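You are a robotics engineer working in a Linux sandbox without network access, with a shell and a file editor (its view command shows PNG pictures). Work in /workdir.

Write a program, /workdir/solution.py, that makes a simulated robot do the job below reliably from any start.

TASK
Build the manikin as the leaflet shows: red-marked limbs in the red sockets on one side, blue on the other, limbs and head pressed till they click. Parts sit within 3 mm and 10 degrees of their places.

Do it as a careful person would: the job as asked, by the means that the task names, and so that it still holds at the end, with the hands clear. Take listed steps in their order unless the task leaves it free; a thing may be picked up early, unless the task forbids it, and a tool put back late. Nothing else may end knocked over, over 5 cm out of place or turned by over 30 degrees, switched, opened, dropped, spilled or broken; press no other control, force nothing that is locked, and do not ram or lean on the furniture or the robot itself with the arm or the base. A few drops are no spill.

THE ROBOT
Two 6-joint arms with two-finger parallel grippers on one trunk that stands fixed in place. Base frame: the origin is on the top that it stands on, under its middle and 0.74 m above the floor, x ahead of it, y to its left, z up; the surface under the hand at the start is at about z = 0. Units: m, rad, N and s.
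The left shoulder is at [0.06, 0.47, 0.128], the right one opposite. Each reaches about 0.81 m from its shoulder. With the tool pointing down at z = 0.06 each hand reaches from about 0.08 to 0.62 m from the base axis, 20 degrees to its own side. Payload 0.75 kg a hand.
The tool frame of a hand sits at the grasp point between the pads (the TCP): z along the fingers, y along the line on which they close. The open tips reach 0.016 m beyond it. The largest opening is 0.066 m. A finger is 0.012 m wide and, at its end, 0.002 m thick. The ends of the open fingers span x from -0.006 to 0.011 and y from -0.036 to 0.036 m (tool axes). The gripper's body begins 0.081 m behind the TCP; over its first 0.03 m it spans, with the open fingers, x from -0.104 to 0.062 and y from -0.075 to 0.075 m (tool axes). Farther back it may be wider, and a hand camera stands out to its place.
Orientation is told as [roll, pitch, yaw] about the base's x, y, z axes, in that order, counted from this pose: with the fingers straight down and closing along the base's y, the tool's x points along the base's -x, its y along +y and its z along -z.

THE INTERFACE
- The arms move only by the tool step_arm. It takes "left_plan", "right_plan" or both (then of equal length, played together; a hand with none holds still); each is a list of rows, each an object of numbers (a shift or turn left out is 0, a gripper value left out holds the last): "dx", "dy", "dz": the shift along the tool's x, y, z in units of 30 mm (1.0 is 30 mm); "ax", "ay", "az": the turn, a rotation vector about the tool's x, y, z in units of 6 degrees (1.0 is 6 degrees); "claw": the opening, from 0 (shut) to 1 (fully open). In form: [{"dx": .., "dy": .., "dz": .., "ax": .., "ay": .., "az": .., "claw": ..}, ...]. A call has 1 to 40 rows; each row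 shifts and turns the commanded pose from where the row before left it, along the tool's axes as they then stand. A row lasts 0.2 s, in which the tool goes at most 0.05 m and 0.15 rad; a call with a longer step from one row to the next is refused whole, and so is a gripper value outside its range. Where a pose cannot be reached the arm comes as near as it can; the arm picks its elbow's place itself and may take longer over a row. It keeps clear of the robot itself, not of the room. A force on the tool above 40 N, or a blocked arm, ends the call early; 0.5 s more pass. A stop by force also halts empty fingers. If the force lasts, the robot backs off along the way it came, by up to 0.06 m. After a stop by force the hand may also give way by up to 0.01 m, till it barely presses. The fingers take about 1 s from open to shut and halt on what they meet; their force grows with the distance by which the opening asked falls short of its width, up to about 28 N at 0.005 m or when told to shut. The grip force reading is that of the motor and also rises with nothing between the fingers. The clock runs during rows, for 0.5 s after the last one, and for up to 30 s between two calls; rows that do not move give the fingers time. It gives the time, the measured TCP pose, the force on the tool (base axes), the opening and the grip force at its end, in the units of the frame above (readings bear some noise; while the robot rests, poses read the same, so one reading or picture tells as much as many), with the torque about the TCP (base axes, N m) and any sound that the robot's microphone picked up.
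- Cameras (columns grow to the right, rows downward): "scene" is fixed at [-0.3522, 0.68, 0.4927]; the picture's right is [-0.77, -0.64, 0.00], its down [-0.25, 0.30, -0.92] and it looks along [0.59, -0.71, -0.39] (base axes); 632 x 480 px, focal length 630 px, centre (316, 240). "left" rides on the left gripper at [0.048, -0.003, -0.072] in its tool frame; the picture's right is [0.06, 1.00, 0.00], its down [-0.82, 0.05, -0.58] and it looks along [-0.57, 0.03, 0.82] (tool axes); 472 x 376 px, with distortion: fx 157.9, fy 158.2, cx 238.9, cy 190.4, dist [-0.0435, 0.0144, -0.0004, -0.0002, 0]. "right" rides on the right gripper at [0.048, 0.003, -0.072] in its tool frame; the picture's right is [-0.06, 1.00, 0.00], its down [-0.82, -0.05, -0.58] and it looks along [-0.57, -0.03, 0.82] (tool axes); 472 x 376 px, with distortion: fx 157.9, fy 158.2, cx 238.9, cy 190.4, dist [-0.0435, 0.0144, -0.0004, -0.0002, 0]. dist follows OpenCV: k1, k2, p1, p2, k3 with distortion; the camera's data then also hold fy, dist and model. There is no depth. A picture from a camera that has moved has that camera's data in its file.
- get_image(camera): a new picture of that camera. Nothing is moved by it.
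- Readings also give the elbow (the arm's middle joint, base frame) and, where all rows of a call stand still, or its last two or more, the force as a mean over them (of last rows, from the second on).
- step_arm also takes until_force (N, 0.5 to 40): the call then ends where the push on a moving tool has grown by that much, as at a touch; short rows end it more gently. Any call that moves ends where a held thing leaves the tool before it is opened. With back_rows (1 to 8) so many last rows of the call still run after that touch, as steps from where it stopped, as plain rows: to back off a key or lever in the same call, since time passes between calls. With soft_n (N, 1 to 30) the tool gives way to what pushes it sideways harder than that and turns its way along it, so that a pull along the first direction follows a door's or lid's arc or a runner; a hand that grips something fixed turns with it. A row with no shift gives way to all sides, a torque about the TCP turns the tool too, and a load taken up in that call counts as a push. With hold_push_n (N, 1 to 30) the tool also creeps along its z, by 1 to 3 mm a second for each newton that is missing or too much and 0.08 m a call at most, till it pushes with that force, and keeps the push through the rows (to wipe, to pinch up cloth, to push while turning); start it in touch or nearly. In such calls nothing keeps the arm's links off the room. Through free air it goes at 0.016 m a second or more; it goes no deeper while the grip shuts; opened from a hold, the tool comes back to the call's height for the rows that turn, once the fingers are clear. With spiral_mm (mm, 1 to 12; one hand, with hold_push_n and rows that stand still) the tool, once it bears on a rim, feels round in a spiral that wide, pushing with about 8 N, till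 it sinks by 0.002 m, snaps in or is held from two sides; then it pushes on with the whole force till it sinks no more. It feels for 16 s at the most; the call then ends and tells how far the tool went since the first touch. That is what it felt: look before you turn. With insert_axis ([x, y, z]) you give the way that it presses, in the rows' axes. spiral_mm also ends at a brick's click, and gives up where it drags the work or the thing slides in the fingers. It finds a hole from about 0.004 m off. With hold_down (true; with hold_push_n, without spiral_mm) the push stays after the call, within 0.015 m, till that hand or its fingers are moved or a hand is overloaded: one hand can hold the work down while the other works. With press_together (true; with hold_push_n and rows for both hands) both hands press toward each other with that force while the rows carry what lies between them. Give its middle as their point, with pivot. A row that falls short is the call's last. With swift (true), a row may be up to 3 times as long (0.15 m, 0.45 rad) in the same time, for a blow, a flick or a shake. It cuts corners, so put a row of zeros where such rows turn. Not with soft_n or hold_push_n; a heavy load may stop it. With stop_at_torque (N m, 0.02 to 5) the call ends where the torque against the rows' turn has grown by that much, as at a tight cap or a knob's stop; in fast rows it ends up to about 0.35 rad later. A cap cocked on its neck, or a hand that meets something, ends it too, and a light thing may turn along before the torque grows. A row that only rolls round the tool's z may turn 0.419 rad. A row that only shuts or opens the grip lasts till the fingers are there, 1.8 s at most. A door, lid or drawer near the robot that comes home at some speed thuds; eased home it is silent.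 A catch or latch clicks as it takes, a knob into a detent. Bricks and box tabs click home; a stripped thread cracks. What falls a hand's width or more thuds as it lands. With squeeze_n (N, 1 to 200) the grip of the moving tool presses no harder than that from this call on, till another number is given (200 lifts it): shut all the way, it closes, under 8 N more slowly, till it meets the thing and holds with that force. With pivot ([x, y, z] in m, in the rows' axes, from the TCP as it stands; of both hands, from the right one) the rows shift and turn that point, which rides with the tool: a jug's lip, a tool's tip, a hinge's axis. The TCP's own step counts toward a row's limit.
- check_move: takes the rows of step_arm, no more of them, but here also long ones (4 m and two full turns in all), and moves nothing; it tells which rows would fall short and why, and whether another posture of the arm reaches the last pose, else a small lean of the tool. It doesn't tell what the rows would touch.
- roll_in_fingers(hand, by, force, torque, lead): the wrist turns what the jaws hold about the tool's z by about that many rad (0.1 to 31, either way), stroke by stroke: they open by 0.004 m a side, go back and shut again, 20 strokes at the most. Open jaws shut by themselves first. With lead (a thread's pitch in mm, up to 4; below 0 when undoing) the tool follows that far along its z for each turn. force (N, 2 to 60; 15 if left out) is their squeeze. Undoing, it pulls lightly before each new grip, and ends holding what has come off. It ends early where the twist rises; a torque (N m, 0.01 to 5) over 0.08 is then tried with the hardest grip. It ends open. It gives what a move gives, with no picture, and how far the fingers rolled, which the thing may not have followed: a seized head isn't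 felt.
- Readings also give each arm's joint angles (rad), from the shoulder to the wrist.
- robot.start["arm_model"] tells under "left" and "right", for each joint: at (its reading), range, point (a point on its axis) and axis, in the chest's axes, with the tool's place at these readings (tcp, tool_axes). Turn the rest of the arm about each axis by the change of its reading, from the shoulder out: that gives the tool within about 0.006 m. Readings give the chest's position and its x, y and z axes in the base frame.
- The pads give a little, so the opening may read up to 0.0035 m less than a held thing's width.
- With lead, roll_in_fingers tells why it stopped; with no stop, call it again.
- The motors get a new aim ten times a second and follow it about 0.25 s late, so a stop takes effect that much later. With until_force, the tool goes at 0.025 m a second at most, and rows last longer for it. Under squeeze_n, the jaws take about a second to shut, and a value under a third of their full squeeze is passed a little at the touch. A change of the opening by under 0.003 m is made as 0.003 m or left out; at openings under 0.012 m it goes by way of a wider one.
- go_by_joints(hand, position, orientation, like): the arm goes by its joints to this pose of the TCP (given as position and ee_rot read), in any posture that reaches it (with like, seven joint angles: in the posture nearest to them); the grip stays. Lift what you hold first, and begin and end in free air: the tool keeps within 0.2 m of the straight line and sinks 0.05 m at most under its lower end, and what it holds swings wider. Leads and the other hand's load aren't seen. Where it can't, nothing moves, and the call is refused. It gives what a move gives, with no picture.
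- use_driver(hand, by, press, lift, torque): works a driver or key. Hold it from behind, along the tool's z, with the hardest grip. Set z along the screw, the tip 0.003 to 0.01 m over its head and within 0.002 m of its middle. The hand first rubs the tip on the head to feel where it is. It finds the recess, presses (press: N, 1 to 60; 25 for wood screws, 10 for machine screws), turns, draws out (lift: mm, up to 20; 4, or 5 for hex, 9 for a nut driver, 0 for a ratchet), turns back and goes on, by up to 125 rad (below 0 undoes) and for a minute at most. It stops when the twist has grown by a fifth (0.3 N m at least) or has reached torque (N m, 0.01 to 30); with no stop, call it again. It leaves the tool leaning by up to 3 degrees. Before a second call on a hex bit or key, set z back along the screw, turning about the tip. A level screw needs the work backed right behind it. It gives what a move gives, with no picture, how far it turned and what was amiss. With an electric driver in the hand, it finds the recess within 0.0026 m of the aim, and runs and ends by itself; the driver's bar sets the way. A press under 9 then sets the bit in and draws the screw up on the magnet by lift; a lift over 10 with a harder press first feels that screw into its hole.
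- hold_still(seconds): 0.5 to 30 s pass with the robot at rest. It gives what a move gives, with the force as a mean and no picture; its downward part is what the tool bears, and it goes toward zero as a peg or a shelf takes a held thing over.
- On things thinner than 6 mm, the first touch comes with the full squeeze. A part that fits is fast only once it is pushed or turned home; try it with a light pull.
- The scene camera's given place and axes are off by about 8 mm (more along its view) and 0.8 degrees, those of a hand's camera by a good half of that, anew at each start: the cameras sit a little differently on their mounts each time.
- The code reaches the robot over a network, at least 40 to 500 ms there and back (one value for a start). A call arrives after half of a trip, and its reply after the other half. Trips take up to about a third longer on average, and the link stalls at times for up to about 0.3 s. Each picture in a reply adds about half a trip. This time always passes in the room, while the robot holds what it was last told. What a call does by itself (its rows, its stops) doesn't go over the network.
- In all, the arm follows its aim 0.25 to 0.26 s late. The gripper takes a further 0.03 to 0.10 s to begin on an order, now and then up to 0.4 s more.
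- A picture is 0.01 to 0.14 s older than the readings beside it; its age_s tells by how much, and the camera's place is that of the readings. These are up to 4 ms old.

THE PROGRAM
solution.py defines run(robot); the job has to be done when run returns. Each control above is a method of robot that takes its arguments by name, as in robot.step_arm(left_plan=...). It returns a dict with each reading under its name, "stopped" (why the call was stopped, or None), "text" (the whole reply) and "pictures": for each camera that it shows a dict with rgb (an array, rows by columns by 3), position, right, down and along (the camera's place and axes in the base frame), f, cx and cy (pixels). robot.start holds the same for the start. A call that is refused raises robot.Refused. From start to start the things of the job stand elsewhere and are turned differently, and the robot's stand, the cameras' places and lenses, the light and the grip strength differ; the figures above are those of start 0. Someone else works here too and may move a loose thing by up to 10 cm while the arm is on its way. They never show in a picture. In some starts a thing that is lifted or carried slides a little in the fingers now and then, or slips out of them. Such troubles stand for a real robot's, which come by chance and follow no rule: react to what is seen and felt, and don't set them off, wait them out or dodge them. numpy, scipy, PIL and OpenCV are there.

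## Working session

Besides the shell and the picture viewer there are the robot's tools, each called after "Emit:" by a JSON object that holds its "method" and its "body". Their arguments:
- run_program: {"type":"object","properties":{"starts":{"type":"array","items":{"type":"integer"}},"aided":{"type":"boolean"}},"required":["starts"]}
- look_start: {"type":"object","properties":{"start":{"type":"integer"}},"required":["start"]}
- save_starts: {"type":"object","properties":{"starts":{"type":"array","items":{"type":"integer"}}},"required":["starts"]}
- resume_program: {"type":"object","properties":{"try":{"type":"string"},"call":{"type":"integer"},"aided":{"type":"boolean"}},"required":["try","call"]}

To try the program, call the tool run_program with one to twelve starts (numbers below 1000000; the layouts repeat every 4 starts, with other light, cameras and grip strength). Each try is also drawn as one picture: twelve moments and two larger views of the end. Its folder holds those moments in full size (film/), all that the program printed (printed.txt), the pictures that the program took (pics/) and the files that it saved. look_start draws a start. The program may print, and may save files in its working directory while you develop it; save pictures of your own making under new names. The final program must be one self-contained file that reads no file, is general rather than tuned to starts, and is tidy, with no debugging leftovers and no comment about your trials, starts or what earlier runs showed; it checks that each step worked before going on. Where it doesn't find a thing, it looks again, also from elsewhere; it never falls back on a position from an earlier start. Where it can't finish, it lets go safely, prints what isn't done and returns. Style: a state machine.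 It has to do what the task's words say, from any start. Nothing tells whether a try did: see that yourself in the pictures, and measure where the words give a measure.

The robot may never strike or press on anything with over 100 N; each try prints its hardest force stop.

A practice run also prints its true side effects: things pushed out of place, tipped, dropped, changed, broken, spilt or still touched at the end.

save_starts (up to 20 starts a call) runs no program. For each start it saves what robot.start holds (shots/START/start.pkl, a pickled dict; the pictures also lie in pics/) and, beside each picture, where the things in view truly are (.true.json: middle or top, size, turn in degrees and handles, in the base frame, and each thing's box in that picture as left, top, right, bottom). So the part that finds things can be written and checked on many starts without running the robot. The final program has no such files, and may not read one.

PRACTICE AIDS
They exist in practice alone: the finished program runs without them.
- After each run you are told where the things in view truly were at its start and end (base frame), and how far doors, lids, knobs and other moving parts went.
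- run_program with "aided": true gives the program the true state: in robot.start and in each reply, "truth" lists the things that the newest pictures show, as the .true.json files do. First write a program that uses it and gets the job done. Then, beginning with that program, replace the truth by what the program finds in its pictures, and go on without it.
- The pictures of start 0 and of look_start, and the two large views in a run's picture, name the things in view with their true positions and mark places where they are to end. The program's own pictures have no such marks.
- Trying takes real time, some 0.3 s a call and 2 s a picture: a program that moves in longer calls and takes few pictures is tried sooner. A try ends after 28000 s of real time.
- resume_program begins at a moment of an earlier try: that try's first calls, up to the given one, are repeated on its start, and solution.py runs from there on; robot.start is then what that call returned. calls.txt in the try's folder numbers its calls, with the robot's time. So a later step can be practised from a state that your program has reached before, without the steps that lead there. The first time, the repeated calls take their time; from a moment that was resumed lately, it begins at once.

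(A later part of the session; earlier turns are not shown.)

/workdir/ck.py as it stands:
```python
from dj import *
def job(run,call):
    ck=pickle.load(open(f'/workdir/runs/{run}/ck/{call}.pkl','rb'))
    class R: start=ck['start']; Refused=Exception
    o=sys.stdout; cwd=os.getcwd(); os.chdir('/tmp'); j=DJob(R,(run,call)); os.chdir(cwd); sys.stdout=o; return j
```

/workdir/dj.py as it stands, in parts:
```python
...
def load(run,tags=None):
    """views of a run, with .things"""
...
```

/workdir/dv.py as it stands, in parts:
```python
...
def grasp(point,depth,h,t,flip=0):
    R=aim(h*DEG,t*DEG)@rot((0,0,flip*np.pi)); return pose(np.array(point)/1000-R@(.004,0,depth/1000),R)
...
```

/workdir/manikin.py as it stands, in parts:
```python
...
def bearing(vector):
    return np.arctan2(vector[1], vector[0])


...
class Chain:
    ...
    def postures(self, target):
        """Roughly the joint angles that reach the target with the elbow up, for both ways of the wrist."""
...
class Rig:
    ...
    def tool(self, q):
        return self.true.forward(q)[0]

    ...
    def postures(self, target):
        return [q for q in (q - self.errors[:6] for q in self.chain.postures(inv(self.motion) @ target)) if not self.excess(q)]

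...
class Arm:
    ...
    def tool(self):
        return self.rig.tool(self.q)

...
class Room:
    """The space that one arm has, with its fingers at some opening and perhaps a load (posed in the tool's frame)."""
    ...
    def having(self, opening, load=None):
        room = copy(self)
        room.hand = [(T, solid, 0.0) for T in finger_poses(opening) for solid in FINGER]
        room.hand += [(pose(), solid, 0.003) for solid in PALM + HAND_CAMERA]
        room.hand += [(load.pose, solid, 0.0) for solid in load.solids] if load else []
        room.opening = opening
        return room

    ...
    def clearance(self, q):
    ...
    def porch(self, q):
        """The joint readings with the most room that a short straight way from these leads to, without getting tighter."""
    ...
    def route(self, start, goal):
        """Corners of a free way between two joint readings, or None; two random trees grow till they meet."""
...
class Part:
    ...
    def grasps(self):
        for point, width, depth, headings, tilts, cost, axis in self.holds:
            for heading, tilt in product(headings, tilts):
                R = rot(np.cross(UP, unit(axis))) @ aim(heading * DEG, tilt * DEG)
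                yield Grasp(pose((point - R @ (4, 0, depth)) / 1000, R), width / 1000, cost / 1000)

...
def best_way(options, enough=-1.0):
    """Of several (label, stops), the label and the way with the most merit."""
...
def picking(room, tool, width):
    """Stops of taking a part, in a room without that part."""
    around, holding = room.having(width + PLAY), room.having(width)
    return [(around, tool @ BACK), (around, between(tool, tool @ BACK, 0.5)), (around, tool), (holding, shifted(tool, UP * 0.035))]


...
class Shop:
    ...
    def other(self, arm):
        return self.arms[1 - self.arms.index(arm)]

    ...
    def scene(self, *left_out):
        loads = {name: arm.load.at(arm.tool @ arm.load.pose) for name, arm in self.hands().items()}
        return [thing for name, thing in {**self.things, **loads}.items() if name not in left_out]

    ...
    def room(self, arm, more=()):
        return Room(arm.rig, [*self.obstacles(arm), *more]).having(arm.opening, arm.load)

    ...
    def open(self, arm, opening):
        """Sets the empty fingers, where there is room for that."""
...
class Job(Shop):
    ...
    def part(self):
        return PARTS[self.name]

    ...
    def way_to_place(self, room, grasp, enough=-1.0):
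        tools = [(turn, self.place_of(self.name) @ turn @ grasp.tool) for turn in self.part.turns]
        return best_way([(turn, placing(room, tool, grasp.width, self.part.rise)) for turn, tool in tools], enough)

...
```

View /workdir/v/m.png

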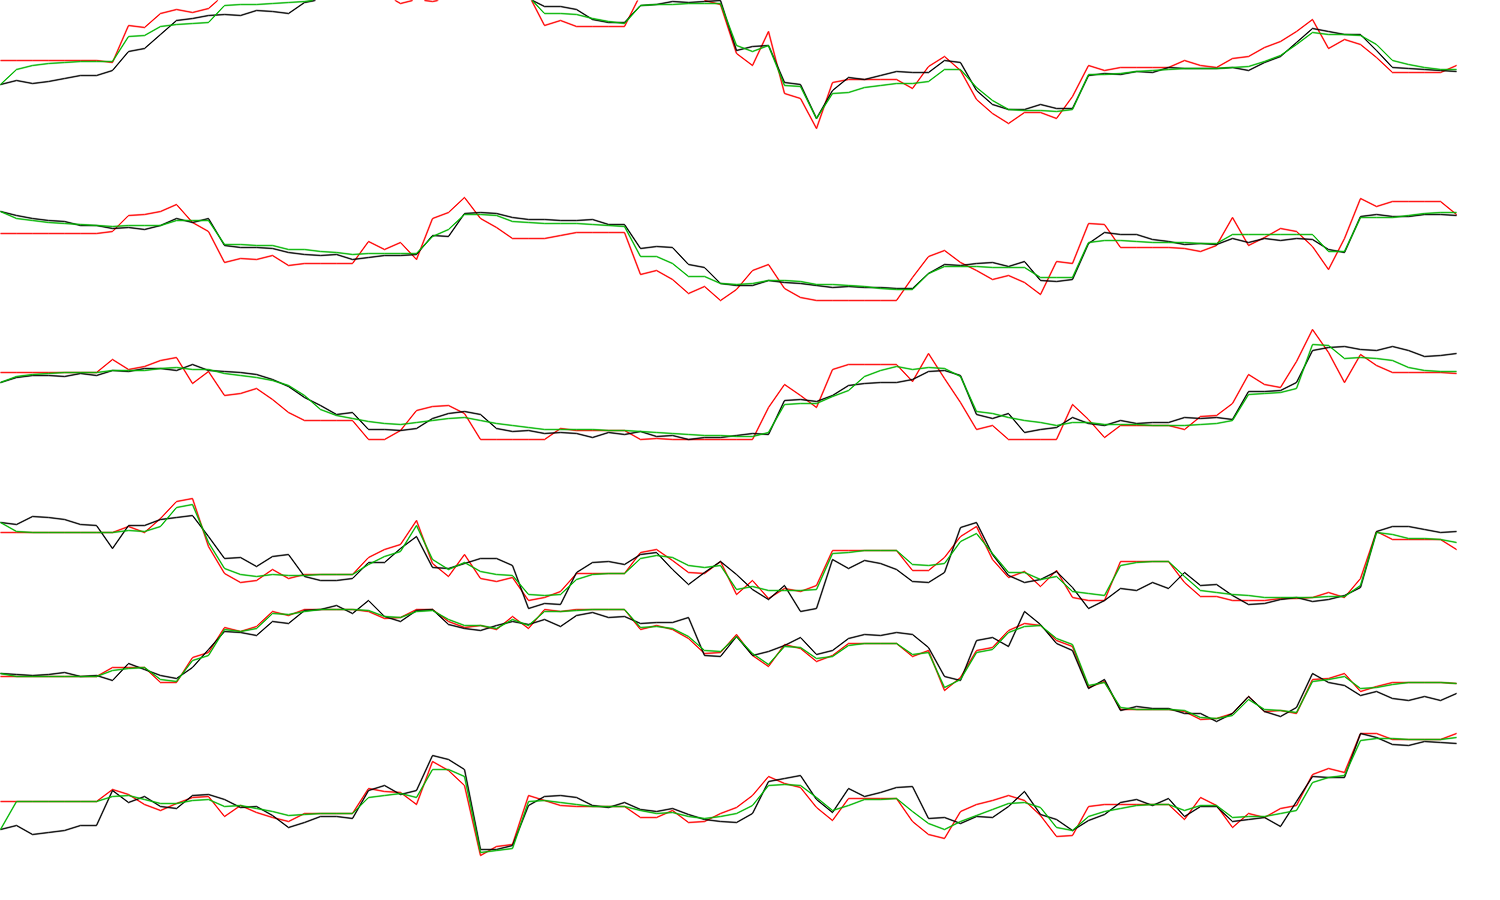

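```bash
cd /workdir; f() { awk "/$2/,/$3/" runs/022_start$1/out.txt | grep -v "stops so far: [0-9], the hardest at 4. N$" | sed -E 's/ real[0-9]+//' | grep -v "fit stand" | cut -c1-160 | head -${4:-40}; }; f 4 '^#[0-9]+ reach chest' 'TROUBLE' 16; echo; f 4 '^#456 insert' 'choose' 30; echo; f 1 '^#842 insert' '^#9[0-9][0-9] choose' 46;  echo; f 3 'choose' 'TROUBLE' 20
```

```text
#322 reach chest t515 w39.5 left h0 t15 m10.0 q[1.8 -0.4 2.5 -0.2 0.9 1. ]
    move #332 l [0.2 -0. -0.5 0.2 -0.  0.2] F [0. -6.  0.9] w60.5 
   fit chest 333 0.39/173 [-0.7 0.5 -0.2 0.6 0.3 -0.1] vs truth [1.1 0.9 -0.1] yaw 0 tilt 0.7/0
    move #334 l [-1.5 0.4 1.1 -0.6 -0.2 -0.5] F [-1.7 -1.9 4.1] w60.5 
   fit chest 333,335 0.37/393 [-0.1 0.3 -0.4 0.7 0.3 0. ] vs truth [1.2 0.9 -0.5] yaw 0 tilt 1.4/0
    settle 4 [0.6 2. -0.3 0. -0.1 0.1]
#339 take chest t542 w60.5 
      #340 t544 l {'squeeze_n': 200} F [0.7, -1.2, 1.9] w 0.0409
    move #341 l [-0.6 2.2 -3.7 0.6 0.1 -0. ] F [0.7 0.9 -7.5] w40.9 
      #342 t547 l {'squeeze_n': 200} F [0.6, 0.3, -6.4] w 0.0409
      #343 t549 l  F [1.6, 1.1, -0.5] w 0.0 stopped in row 6 (left hand): the held thing left the tool*
TROUBLE #343 take chest the chest has slipped out of the fingers
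#422 reach chest t674 w65.8 right h180 t51 m9.8 q[1.4 0.8 1.1 0.9 0.7 -1.2]
    move #431 r [-0.  0.7 -0.  0.1 -0.2 -0.1] F [0.5 0.3 1.7] w59.6 
   fit chest 432 0.38/133 [0.  1.1 0.7 0. -0.1 0.1] vs truth [1. 2. 0.8] yaw 0 tilt 0.1/0
    move #433 r [-0.6 -1.9 0. -0.1 0. -0.1] F [-1.8 -15.7  1.5] w59.6 

#456 insert chest t738 w40.9 off [-0.2 2. 90.9 -0.7 -0.2 -0.3]
    settle 2 [-1.3 1. -0.5 -0.2 -0.  0.1]
    settle 4 [-0.8 0.1 2.3 0.4 0.  0.1]
   fit chest 463,464 0.29/271 [0.4 -0.1 1.1 0.2 -0.1 -0.3] vs truth [-0.5 1.1 0.4] yaw 1 tilt 0.6/1
    settle 6 [-3.  0.1 0.1 -0.  0.3 0.6]
    move #471 r [1.7 -0.9 2.1 0.4 -0.6 -0. ] F [3.2 12.2 4.5] w40.9 
    move #472 r [2.2 -1.  5.2 0.6 -0.6 -0.3] F [5.8 14.5 6.8] w40.9 
    move #473 r [0.8 -1.7 8.  1.1 -0.3 -0.2] F [3.6 11.4 5.1] w40.9 
    move #474 r [0.7 -1.5 10.4 1.3 -0.2 -0.3] F [3.2 9.7 7.4] w40.9 
#474 press chest t757 w40.9 off [0.5 0.8 82.5 0.2 1.3 -0.3]
    lean #475 4 [-1.1 0.6 -5.5 -0.5 0.1 0.2] F [4.4 13.2 3.4] M [-0.08, 0.17, -0.04] w40.9
    lean #476 4 [-1.2 0.8 7.9 1.3 -0.3 0.1] F [2.3 11.2 7.7] M [0.04, 0.16, 0.01] w40.9
    lean #477 7 [-0.6 -1.1 -7. -0.9 -0.3 0.3] F [-3.1 -0.8 -0.1] M [0.22, -0.02, -0.05] w40.9
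    lean #478 7 [0.3 -0.9 -10.2 -1.1  0.1  0.1] F [2.3 10.2 4.2] M [-0.16, 0.14, -0.01] w40.9
    lean #479 7 [0.5 -0.5 -7.8 -1. -0.1 0.1] F [2.4 8. 4. ] M [-0.19, 0.1, -0.02] w40.9
    lean #480 7 [0.9 -1. -8.4 -0.9 -0.1 -0.1] F [1.9 8.3 3.7] M [-0.19, 0.1, 0.04] w40.9
    lean #481 7 [-0.6 2.1 -0.  0.6 -0.1 -0.3] F [2.3 10.8 7.7] M [-0.16, 0.18, 0.01] w40.6
#481 release chest t766 w40.6 off [-2.  0.4 0.  0.4 1.9 -0.5]
    lean #482 0 [0.2 0.2 0.3 0.1 -0.2 0.1] F [-0.2 2.2 -4.7] M [-0.15, 0.0, 0.08] w40.6
    move #484 r [2.3 -0.7 5.2 0.8 -0.1 -0.3] F [4. 9.5 1.6] w46.8 
#484 check chest t771 w46.8 
   fit chest 485,486 0.29/192 [0.7 0.1 0.5 -0.1 0.2 2.1] vs truth [-0.1 0.3 1.4] yaw -0 tilt 0.2/0
#486 choose chest t771 w46.8 

#842 insert blue arm t1264 w18.3 off [0.3 -0.4 26.1 1.6 1.7 -2.3]
    settle 2 [1.8 -0.7 1.1 0.1 -0.2 -0. ]
    settle 4 [1.4 -0.2 -0.9 0.1 -0.3 -0.2]
   fit blue arm 849,850 0.29/117 [0.2 0.1 -0.2 0.3 -0.2 0.2] vs truth [-0.6 -0.8 0.5] yaw -1 tilt 0.4/3
   fit chest 849,850 0.28/125 [-0.3 -0.1 0.1 0. -0. -1.4] vs truth [-1.3 -0.1 0.8] yaw 2 tilt 0.3/0
    settle 2 [0.1 -0.5 0.3 0. -0.1 -0. ]
   fit blue arm 853,854 0.30/111 [-0.  0.2 0.  0.3 0.  0. ] vs truth [-1.1 -0.5 0. ] yaw -1 tilt 0.4/3
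   fit chest 853,854 0.29/122 [-0. -0.1 0.  0.  0. -0.5] vs truth [-1.3 -0.2 0.8] yaw 1 tilt 0.4/0
    settle 6 [0.6 -1.2 -0.9 -0.1 -0.1 0.1]
    move #861 r [1.  1. -1.3 0. -0. -0.2] F [7.1 8.9 5.1] w18.3 
    move #862 r [0.8 0.7 0.2 -0.2 0.2 -0.3] F [9.5 10.1 6.5] w18.3 
    move #863 r [1.1 0.4 -0.1 -0.4 0.3 -0.2] F [7.1 8.2 4.5] w18.3 
    move #864 r [1.4 1.2 1.2 -0.  0.1 -0.2] F [9.5 9.8 9.8] w18.3 
    move #865 r [2.3 1.2 2.  0.1 0.1 -0.3] F [8.1 10.6 8.2] w18.3 
   fit blue arm 866,867 0.32/101 [0.5 0.1 -0.4 -0.1 0. -1.7] vs truth [0.1 -0.3 -0. ] yaw -3 tilt 0.5/2
   fit chest 866,867 0.27/106 [-0.  0.3 0. -0.  0.1 0.5] vs truth [-1.3 -0.9 0.9] yaw -0 tilt 0.5/1
#867 press blue arm t1287 w18.3 off [-0.2 2.7 1.6 -0.  0. -2.6]
    lean #868 4 [0.1 0.1 0.7 -0.1 0.2 -0.3] F [-7.3 -11.2 -1.6] M [0.14, -0.12, 0.05] w18.3
    lean #869 7 [0.7 0.5 0.1 -0.2 0.1 -0.1] F [-5.7 -7.5 5.3] M [0.19, -0.11, 0.0] w18.3
    lean #870 10 [1.1 0.2 0.3 -0.1 -0.1 -0.2] F [-3.2 -3.6 9.7] M [0.22, -0.06, -0.08] w18.3
   fit blue arm 871,872 0.34/108 [-0.1 0.1 -1.4 -0.5 1.7 0.5] vs truth [-0.7 -0.4 -0.5] yaw -2 tilt 2.2/2
   fit chest 871,872 0.28/104 [0.1 0.1 -0.1 0.2 0.2 0.8] vs truth [-1.1 -1.  0.7] yaw 1 tilt 0.6/1
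#872 release blue arm t1292 w18.3 off [-0.1 3.2 -0.8 -1.6 -0.3 -3.1]
    lean #873 0 [-0.6 1.1 -0.4 -0.2 0.2 0. ] F [2.6 3.5 -0.8] M [-0.21, 0.15, 0.14] w18.3
    move #875 r [0.5 3. -3.8 -0.3 0.5 -0.2] F [0.5 -0.1 -4.5] w24.3 
#875 check blue arm t1298 w24.3 
   fit blue arm 876,877 0.32/97 [1.2 -0.1 2.2 -0.8 1.1 -0.8] vs truth [-1.2 -0.6 1.5] yaw -0 tilt 1.8/0
#877 push blue arm t1298 w24.3 
   fit blue arm 883 0.29/61 [-0.3 1.1 -1.7 -0.5 -0.1 -0.1] vs truth [-1.4 0.2 0. ] yaw -0 tilt 1.9/0
    settle 1 [-0.6 -0.3 1.6 0.4 -0.3 -0.3]
    move #885 r [-0.9 0.7 1.5 -0.1 -0.1 0.2] F [-0.1 1.6 3.8] w0.0 
    lean #886 6 [0.2 0.5 -0. -0.2 -0.4 0.1] F [-0.9 0.6 9.7] M [0.04, -0.26, -0.08] w0.0
    lean #887 10 [-0.8 0.7 -0.9 -0.3 -0.4 0.2] F [-1. -4.3 14.1] M [0.05, -0.22, 0.15] w0.0
    lean #888 14 [-0.9 0.7 -1.2 -0.4 -0.3 0.2] F [0.3 -3.8 18.6] M [0.13, -0.37, 0.05] w0.0
    lean #889 18 [0.1 0.2 -1.2 -0.4 -0.3 0.1] F [0.3 6.3 27.1] M [-0.16, -0.29, -0.14] w0.0
    lean #890 22 [0.1 -0.1 -0.2 -0.2 -0.3 0.1] F [0.2 -3.1 28.3] M [0.01, -0.58, 0.17] w0.0
    lean #891 26 [-0. -0.2 -0.6 -0.2 -0.2 0.1] F [-0.8 -0.8 33.3] M [-0.07, -0.53, 0.01] w0.0
    lean #892 30 [0. -0.4 -0.6 -0.2 -0.2 0. ] F [0.8 -6.5 36.3] M [0.09, -0.74, 0.2] w0.0
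      #893 t1329 r  F [-0.2, -1.6, 1.4] w 0.0 stops so far: 1, the hardest at 44 N stopped in row 3 (right hand): the force on the tool passed its limit at 44 N
    lean #893 34 [1.4 -1.7 0.8 0. -0.1 -0.3] F [-0.2 -1.6 1.4] M [-0.08, -0.03, -0.11] w0.0
    lean #894 0 [0. 0. 0. 0. 0. 0.] F [-0.3 -1.3 0.5] M [-0.01, 0.0, -0.05] w0.0
    move #895 r [-0.2 1.8 -2.8 -0.5 -0.3 -0.2] F [0.1 -0.5 -5.3] w0.0 
#895 check blue arm t1332 w0.0 
   fit blue arm 896,897 0.31/96 [0.4 0.4 -0.1 0.4 0.1 -1.1] vs truth [-2.6 -0.1 0.7] yaw -2 tilt 1.9/1
#897 push blue arm t1332 w0.0 
   fit blue arm 907 0.25/106 [1.7 1.1 0.2 -1.2 0.7 -0.1] vs truth [-1.4 0.2 1.5] yaw -2 tilt 3.1/1

#79 choose  t144  
#79 reach red leg t144 w66.1 right h170 t68 m9.7 q[0.9 0.8 1.  1.4 1. -1.7]
    move #87 r [-0.5 0.4 -3.4 -0. -0.1 0. ] F [-5.5 -7.  1.4] w36.1 
   fit red leg 88 0.33/137 [0.1 0.8 1.8 0. -0.1 1.3] vs truth [-2.3 -2.2 2.4] yaw 0 tilt 0.1/0
    move #89 r [0.4 -0.4 2.8 0.3 -0.3 0.2] F [-11.2 -15.4  2.6] w36.1 
   fit red leg 88,90 0.35/305 [0.1 -0.1 0.4 0.1 0.  1. ] vs truth [-2. -2.5 2.8] yaw 1 tilt 0.2/0
    settle 4 [1.7 -1.1 -6.4 -0.5 0.2 -0.2]
#94 take red leg t180 w36.1 
      #95 t182 r {'squeeze_n': 4} F [12.5, 14.6, 0.7] w 0.0179
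    move #96 r [-0.6 0.4 0.6 0.1 -0.3 0.5] F [-2.7 -3.5 -5.1] w17.1 
      #97 t186 r {'squeeze_n': 200} F [1.7, 2.5, -4.5] w 0.0163
    move #98 r [0.3 0.2 -5. -0.2 0.2 -0.2] F [-0.3 0.2 -6.3] w16.3 
   rising red leg 0.18
   rising red holder -0.31
   fit red leg 99 0.33/170 [-1.3 -1.7 -3.2 -0.9 2.5 -0.1] vs truth [-2.2 -2.9 2.9] yaw 7 tilt 2.6/3
   fit red holder 99 0.45/70 [-0.3 -0.5 1.4 -0.  0. -0.6] vs truth [-1.7 -2.1 2.2] yaw -1 tilt 0.0/0
#99 carry red leg t188 w16.3 
TROUBLE #99 carry red leg the right arm finds no free way
```

```bash
cd /workdir && export OMP_NUM_THREADS=1 && for s in 0 1 2 4 5 6; do echo "== $s"; awk '/^#[0-9]+ /{st=$2" "$3" "$4} /heard/{print st, $1, substr($0,index($0,"heard"))}' runs/022_start$s/out.txt | tr '\n' ';'; echo; done; python - <<'EOF'
from ck import *
j=job('022_start3',99); a=j.arm
g=j.grasp._replace(tool=inv(a.load.pose)); t,w=j.way_to_place(Room(a.rig,j.scene(j.name)),g); print(w.merit,w.postures[0],a.q)
r=j.room(a); q=w.postures[0]; print(r.clearance(a.q),r.clearance(q),r.porch(a.q),r.porch(q),r.clearance(r.porch(a.q)),r.clearance(r.porch(q)))
t0=time.time(); print(r.route(r.porch(a.q),r.porch(q)),time.time()-t0)
print(j.other(a).tool[:3,3])
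EOF
```

```text
== 0
press red leg #129 heard: snap;press blue leg #229 heard: snap;push head t1151 #778 heard: snap;press blue arm #839 heard: snap;press red arm #906 heard: snap;
== 1
press red leg #145 heard: snap;press blue leg #251 heard: snap;push head t1088 #739 heard: snap;
== 2
press red leg #170 heard: snap;press blue leg #224 heard: snap;push blue arm #779 heard: snap stops so far: 4, the hardest at 46 N;push red arm #850 heard: snap stops so far: 4, the hardest at 46 N;
== 4
press red leg #132 heard: snap;press blue leg #191 heard: snap;push head t1156 #837 heard: snap;push blue arm #928 heard: snap;press red arm #999 heard: snap;
== 5
press red leg #133 heard: snap;press blue leg #192 heard: snap;push head t906 #625 heard: snap;push blue arm #710 heard: snap;release red arm #775 heard: thud, thud;
== 6
press red leg #130 heard: snap;press blue leg #189 heard: snap;push head t920 #595 heard: snap;press blue arm #651 heard: snap;push red arm #731 heard: snap;
0.0024215762273670444 [ 1.07  0.28  2.02 -0.55 -0.43  0.43] [ 0.92  0.97  0.74  1.27  1.03 -1.53]
0.018262247768715767 0.001314377295485962 [ 0.92  0.97  0.74  1.27  1.03 -1.53] [ 1.07  0.28  2.02 -0.55 -0.43  0.43] 0.018262247768715767 0.001314377295485962
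None 2.6698696613311768
[0.36 0.49 0.35]
```

```bash
cd /workdir && export OMP_NUM_THREADS=1 && python - <<'EOF'
from ck import *
import glob
for s in (1,2,5):
    c=max(int(os.path.basename(f)[:-4]) for f in glob.glob(f'runs/022_start{s}/ck/*.pkl')); ck=pickle.load(open(f'runs/022_start{s}/ck/{c}.pkl','rb')); print(s,c,ck['sounds'])
j=job('022_start3',99); a=j.arm
g=j.grasp._replace(tool=inv(a.load.pose)); t,w=j.way_to_place(Room(a.rig,j.scene(j.name)),g); print(w.postures)
print(mm(gap(inv(a.load.pose),j.grasp.tool)))
for q in w.postures:
  print([(th.name,round(1000*Room(a.rig,[th]).having(a.opening,None).clearance(q),1)) for th in j.scene(j.name) if Room(a.rig,[th]).having(a.opening,None).clearance(q)<.02])
print(j.way.merit)
t,w=j.way_to_place(Room(a.rig,j.scene(j.name)),j.grasp); print(w.merit,w.postures[0])
EOF
grep -A12 "^#1049 release" runs/022_start1/out.txt | cut -c1-200 | head -8; grep -E "fit blue arm" runs/022_start1/out.txt | tail -5 | cut -c1-150;  grep -E "fit blue arm" runs/022_start[25]/out.txt | tail -30 | awk '{print $1,$5,$6,$(NF-7),$(NF-6),$(NF-5),$(NF-4),$(NF-2),$NF}' | tail -8
```

```text
1 1052 ['heard: snap', 'heard: snap', 'heard: snap']
2 854 ['heard: snap', 'heard: snap', 'heard: snap', 'heard: snap']
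5 869 ['heard: snap', 'heard: snap', 'heard: snap', 'heard: snap', 'heard: thud, thud']
[[ 1.07  0.28  2.02 -0.55 -0.43  0.43]
 [ 1.07  0.33  2.03 -0.47 -0.49  0.34]
 [ 1.07  0.34  2.04 -0.45 -0.5   0.33]
 [ 1.06  0.27  2.11 -0.47 -0.51  0.34]
 [ 1.04  0.2   2.19 -0.5  -0.52  0.35]]
[ 0.35 -0.58 -2.97  2.07 -0.98 -0.04]
[('stand', np.float64(2.5)), ('blue leg', np.float64(16.0))]
[('stand', np.float64(2.5)), ('blue leg', np.float64(8.0))]
[('stand', np.float64(2.4)), ('blue leg', np.float64(5.5))]
[('stand', np.float64(0.6)), ('blue leg', np.float64(5.4))]
[('stand', np.float64(11.8)), ('blue leg', np.float64(5.6))]
0.009725997403555208
0.0024734334141885456 [ 1.06  0.28  2.02 -0.6  -0.45  0.51]
#1049 release red arm t1563 real2084 w9.6 off [-3.  0.4 -8.7 0.4 1.6 -0.9]
      #1050 t1565 l  F [1.5, -1.0, -4.6] w 0.0096 stops so far: 3, the hardest at 44 N
    lean #1050 0 [-0.8 -0.1 1.2 -0.  0.1 -0.2] F [1.5 -1. -4.6] M [-0.01, -0.08, 0.16] w9.6
      #1051 t1566 l  F [3.6, -0.5, -2.9] w 0.0237 stops so far: 3, the hardest at 44 N
      #1052 t1569 l  F [4.5, -5.8, 0.6] w 0.0237 stops so far: 3, the hardest at 44 N
    move #1052 l [-1.4 0.2 -0.1 0.2 0.1 -0.5] F [4.5 -5.8 0.6] w23.7 
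#1052 check red arm t1569 real2102 w23.7 
   fit red arm 1053,1054 0.03/157 [-0.3 0.  0.4 0. -0.2 1.5] vs truth [-100.4 -123.9 279.9] yaw -126 tilt 0.3/110
   fit blue arm 921,922 0.26/101 [1.3 1.6 0.6 0.5 0.5 3.5] vs truth [2.3 2.2 1.9] yaw 1 tilt 3.2/1
   fit blue arm 930 0.31/61 [0.1 0.1 -1.6 0.6 0.1 -0.1] vs truth [2.2 2.6 0. ] yaw 1 tilt 3.1/1
   fit blue arm 943,944 0.29/75 [-0.3 -0.2 0.1 -0.1 -0.2 -2.2] vs truth [1. 2.4 0.2] yaw -0 tilt 3.0/1
   fit blue arm 953 0.32/90 [-1.3 -1.2 0.5 0.4 0.3 -1.2] vs truth [-1.1 1.4 0.5] yaw -1 tilt 3.1/1
   fit blue arm 969,970 0.20/16 [0.2 0.  0.4 -0. -0.1 1.2] vs truth [0.7 1.5 -0.1] yaw 1 tilt 3.0/1
runs/022_start5/out.txt: 654,659,662 0.27/165 truth [1.1 0.3 -0.8] -2 6.8/7
runs/022_start5/out.txt: 669,670 0.33/91 truth [-0.3 -0.7 0.5] -1 0.8/4
runs/022_start5/out.txt: 675,676 0.35/89 truth [-0.1 -0.4 0.4] -1 0.8/4
runs/022_start5/out.txt: 688,689 0.33/89 truth [-0.5 0.3 1.2] -1 2.9/5
runs/022_start5/out.txt: 694,695 0.34/84 truth [0.1 0.4 0.9] -1 3.7/5
runs/022_start5/out.txt: 699,700 0.35/74 truth [-0.1 -0.1 0.9] 0 1.1/0
runs/022_start5/out.txt: 706 0.25/50 truth [0.2 0.7 -0.4] 0 0.9/0
runs/022_start5/out.txt: 713,714 0.29/101 [-2.1 -0.1 0. ] -3 0.6/0
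```

```bash
cd /workdir && export OMP_NUM_THREADS=1 && cat > gp.py <<'EOF'
from ck import *
def options(j,name,top=6):
    j.name=name; where=j.things[name].pose; R=[]
    for arm in j.arms:
        room=Room(arm.rig,j.scene(name))
        for g in j.part.grasps():
            t,w=best_way([(t,picking(room,where@t@g.tool,g.width)) for t in j.part.turns])
            t2,w2=j.way_to_place(room,g); G=g.tool
            R.append((min(w.merit,w2.merit)-g.cost,arm.side,round(bearing(-G[:3,0]+G[:3,2])/DEG),round(np.arccos(min(1,-G[2,2]))/DEG),w,w2))
    return sorted(R,key=lambda r:-r[0])
if __name__=='__main__':
    j=job(sys.argv[1],int(sys.argv[2])); R=options(j,sys.argv[3])
    for r in R[:8]: print('%.1f'%(r[0]*1e3),*r[1:4],'%.1f %.1f'%(r[4].merit*1e3,r[5].merit*1e3),r[4].postures[0] if r[4].postures is not None else '',r[5].postures[0] if r[5].postures is not None else '')
    for side in SIDES:
      for t in (52,76):
        print(side,t,' '.join('%d:%s/%s'%(r[2],*['-' if x.merit<-.5 else round(x.merit*1e3) for x in r[4:]]) for r in sorted(R,key=lambda r:r[2]) if r[1]==side and r[3]==t and r[2]%20==0))
EOF
python gp.py 022_start3 79 "red leg"; grep -m1 "reach red leg" runs/020_start3/out.txt
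```

```text
2.5 right 170 68 9.7 2.5 [ 0.87  0.84  1.04  1.37  0.99 -1.73] [ 1.06  0.28  2.02 -0.6  -0.45  0.51]
1.5 left -50 60 4.8 1.5 [ 0.24  0.15  2.11  1.19  1.27 -2.21] [ 0.7   0.56  1.43  1.06  1.53 -2.05]
1.5 left 50 52 2.0 1.5 [ 1.33 -0.07  2.27 -1.1   0.96  1.94] [ 1.24  0.08  2.09 -1.24  0.42  1.58]
1.3 left -50 52 6.0 1.3 [ 0.3   0.09  2.08  1.06  1.2  -2.06] [ 0.74  0.52  1.42  0.94  1.48 -1.97]
1.0 left 60 68 9.7 1.0 [ 1.47  0.17  2.23 -1.27  1.28  2.35] [ 1.37  0.18  2.17  1.35 -0.77 -0.84]
0.9 left 60 76 9.7 0.9 [ 1.51  0.27  2.25 -1.37  1.39  2.5 ] [ 1.4   0.24  2.21  1.17 -0.93 -0.64]
0.8 left 60 60 9.8 0.8 [ 1.42  0.09  2.2  -1.15  1.19  2.19] [ 1.35  0.15  2.1  -1.52  0.66  2.02]
0.7 left 50 60 0.7 2.0 [ 1.4  -0.01  2.34 -1.28  1.04  2.18] [ 1.27  0.1   2.18  1.39 -0.47 -1.04]
left 52 -160:-/- -140:-/- -120:-/- -100:-/- -80:10/- -60:10/0 -40:-/3 -20:-/6 0:-/7 20:-/5 40:-/2 60:10/0 80:10/0 100:0/-3 120:-/- 140:-/- 160:-/- 180:-/-
left 76 -160:-/- -140:-/- -120:-/- -100:-/- -80:-/- -60:4/- -40:-/- -20:-/6 0:-/- 20:-/- 40:-/5 60:10/1 80:10/0 100:-2/- 120:-/-3 140:-/- 160:-/- 180:-/-
right 52 -160:-/- -140:-/- -120:-/- -100:-/- -80:-/- -60:-/- -40:-/- -20:-/- 0:-/- 20:-/- 40:-/- 60:-/- 80:7/0 100:0/-3 120:-/- 140:-/- 160:-/- 180:-/-
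right 76 -160:-/- -140:-/-3 -120:-/- -100:-/- -80:-/- -60:-/- -40:-/- -20:-/- 0:-/- 20:-/- 40:-/- 60:-/- 80:10/0 100:-2/- 120:-/-3 140:-/-3 160:-/-1 180:-/-
#77 reach red leg t133 real167 w66.1 right h170 t68 c10 q[0.9 0.8 1.  1.4 1. -1.7]
```

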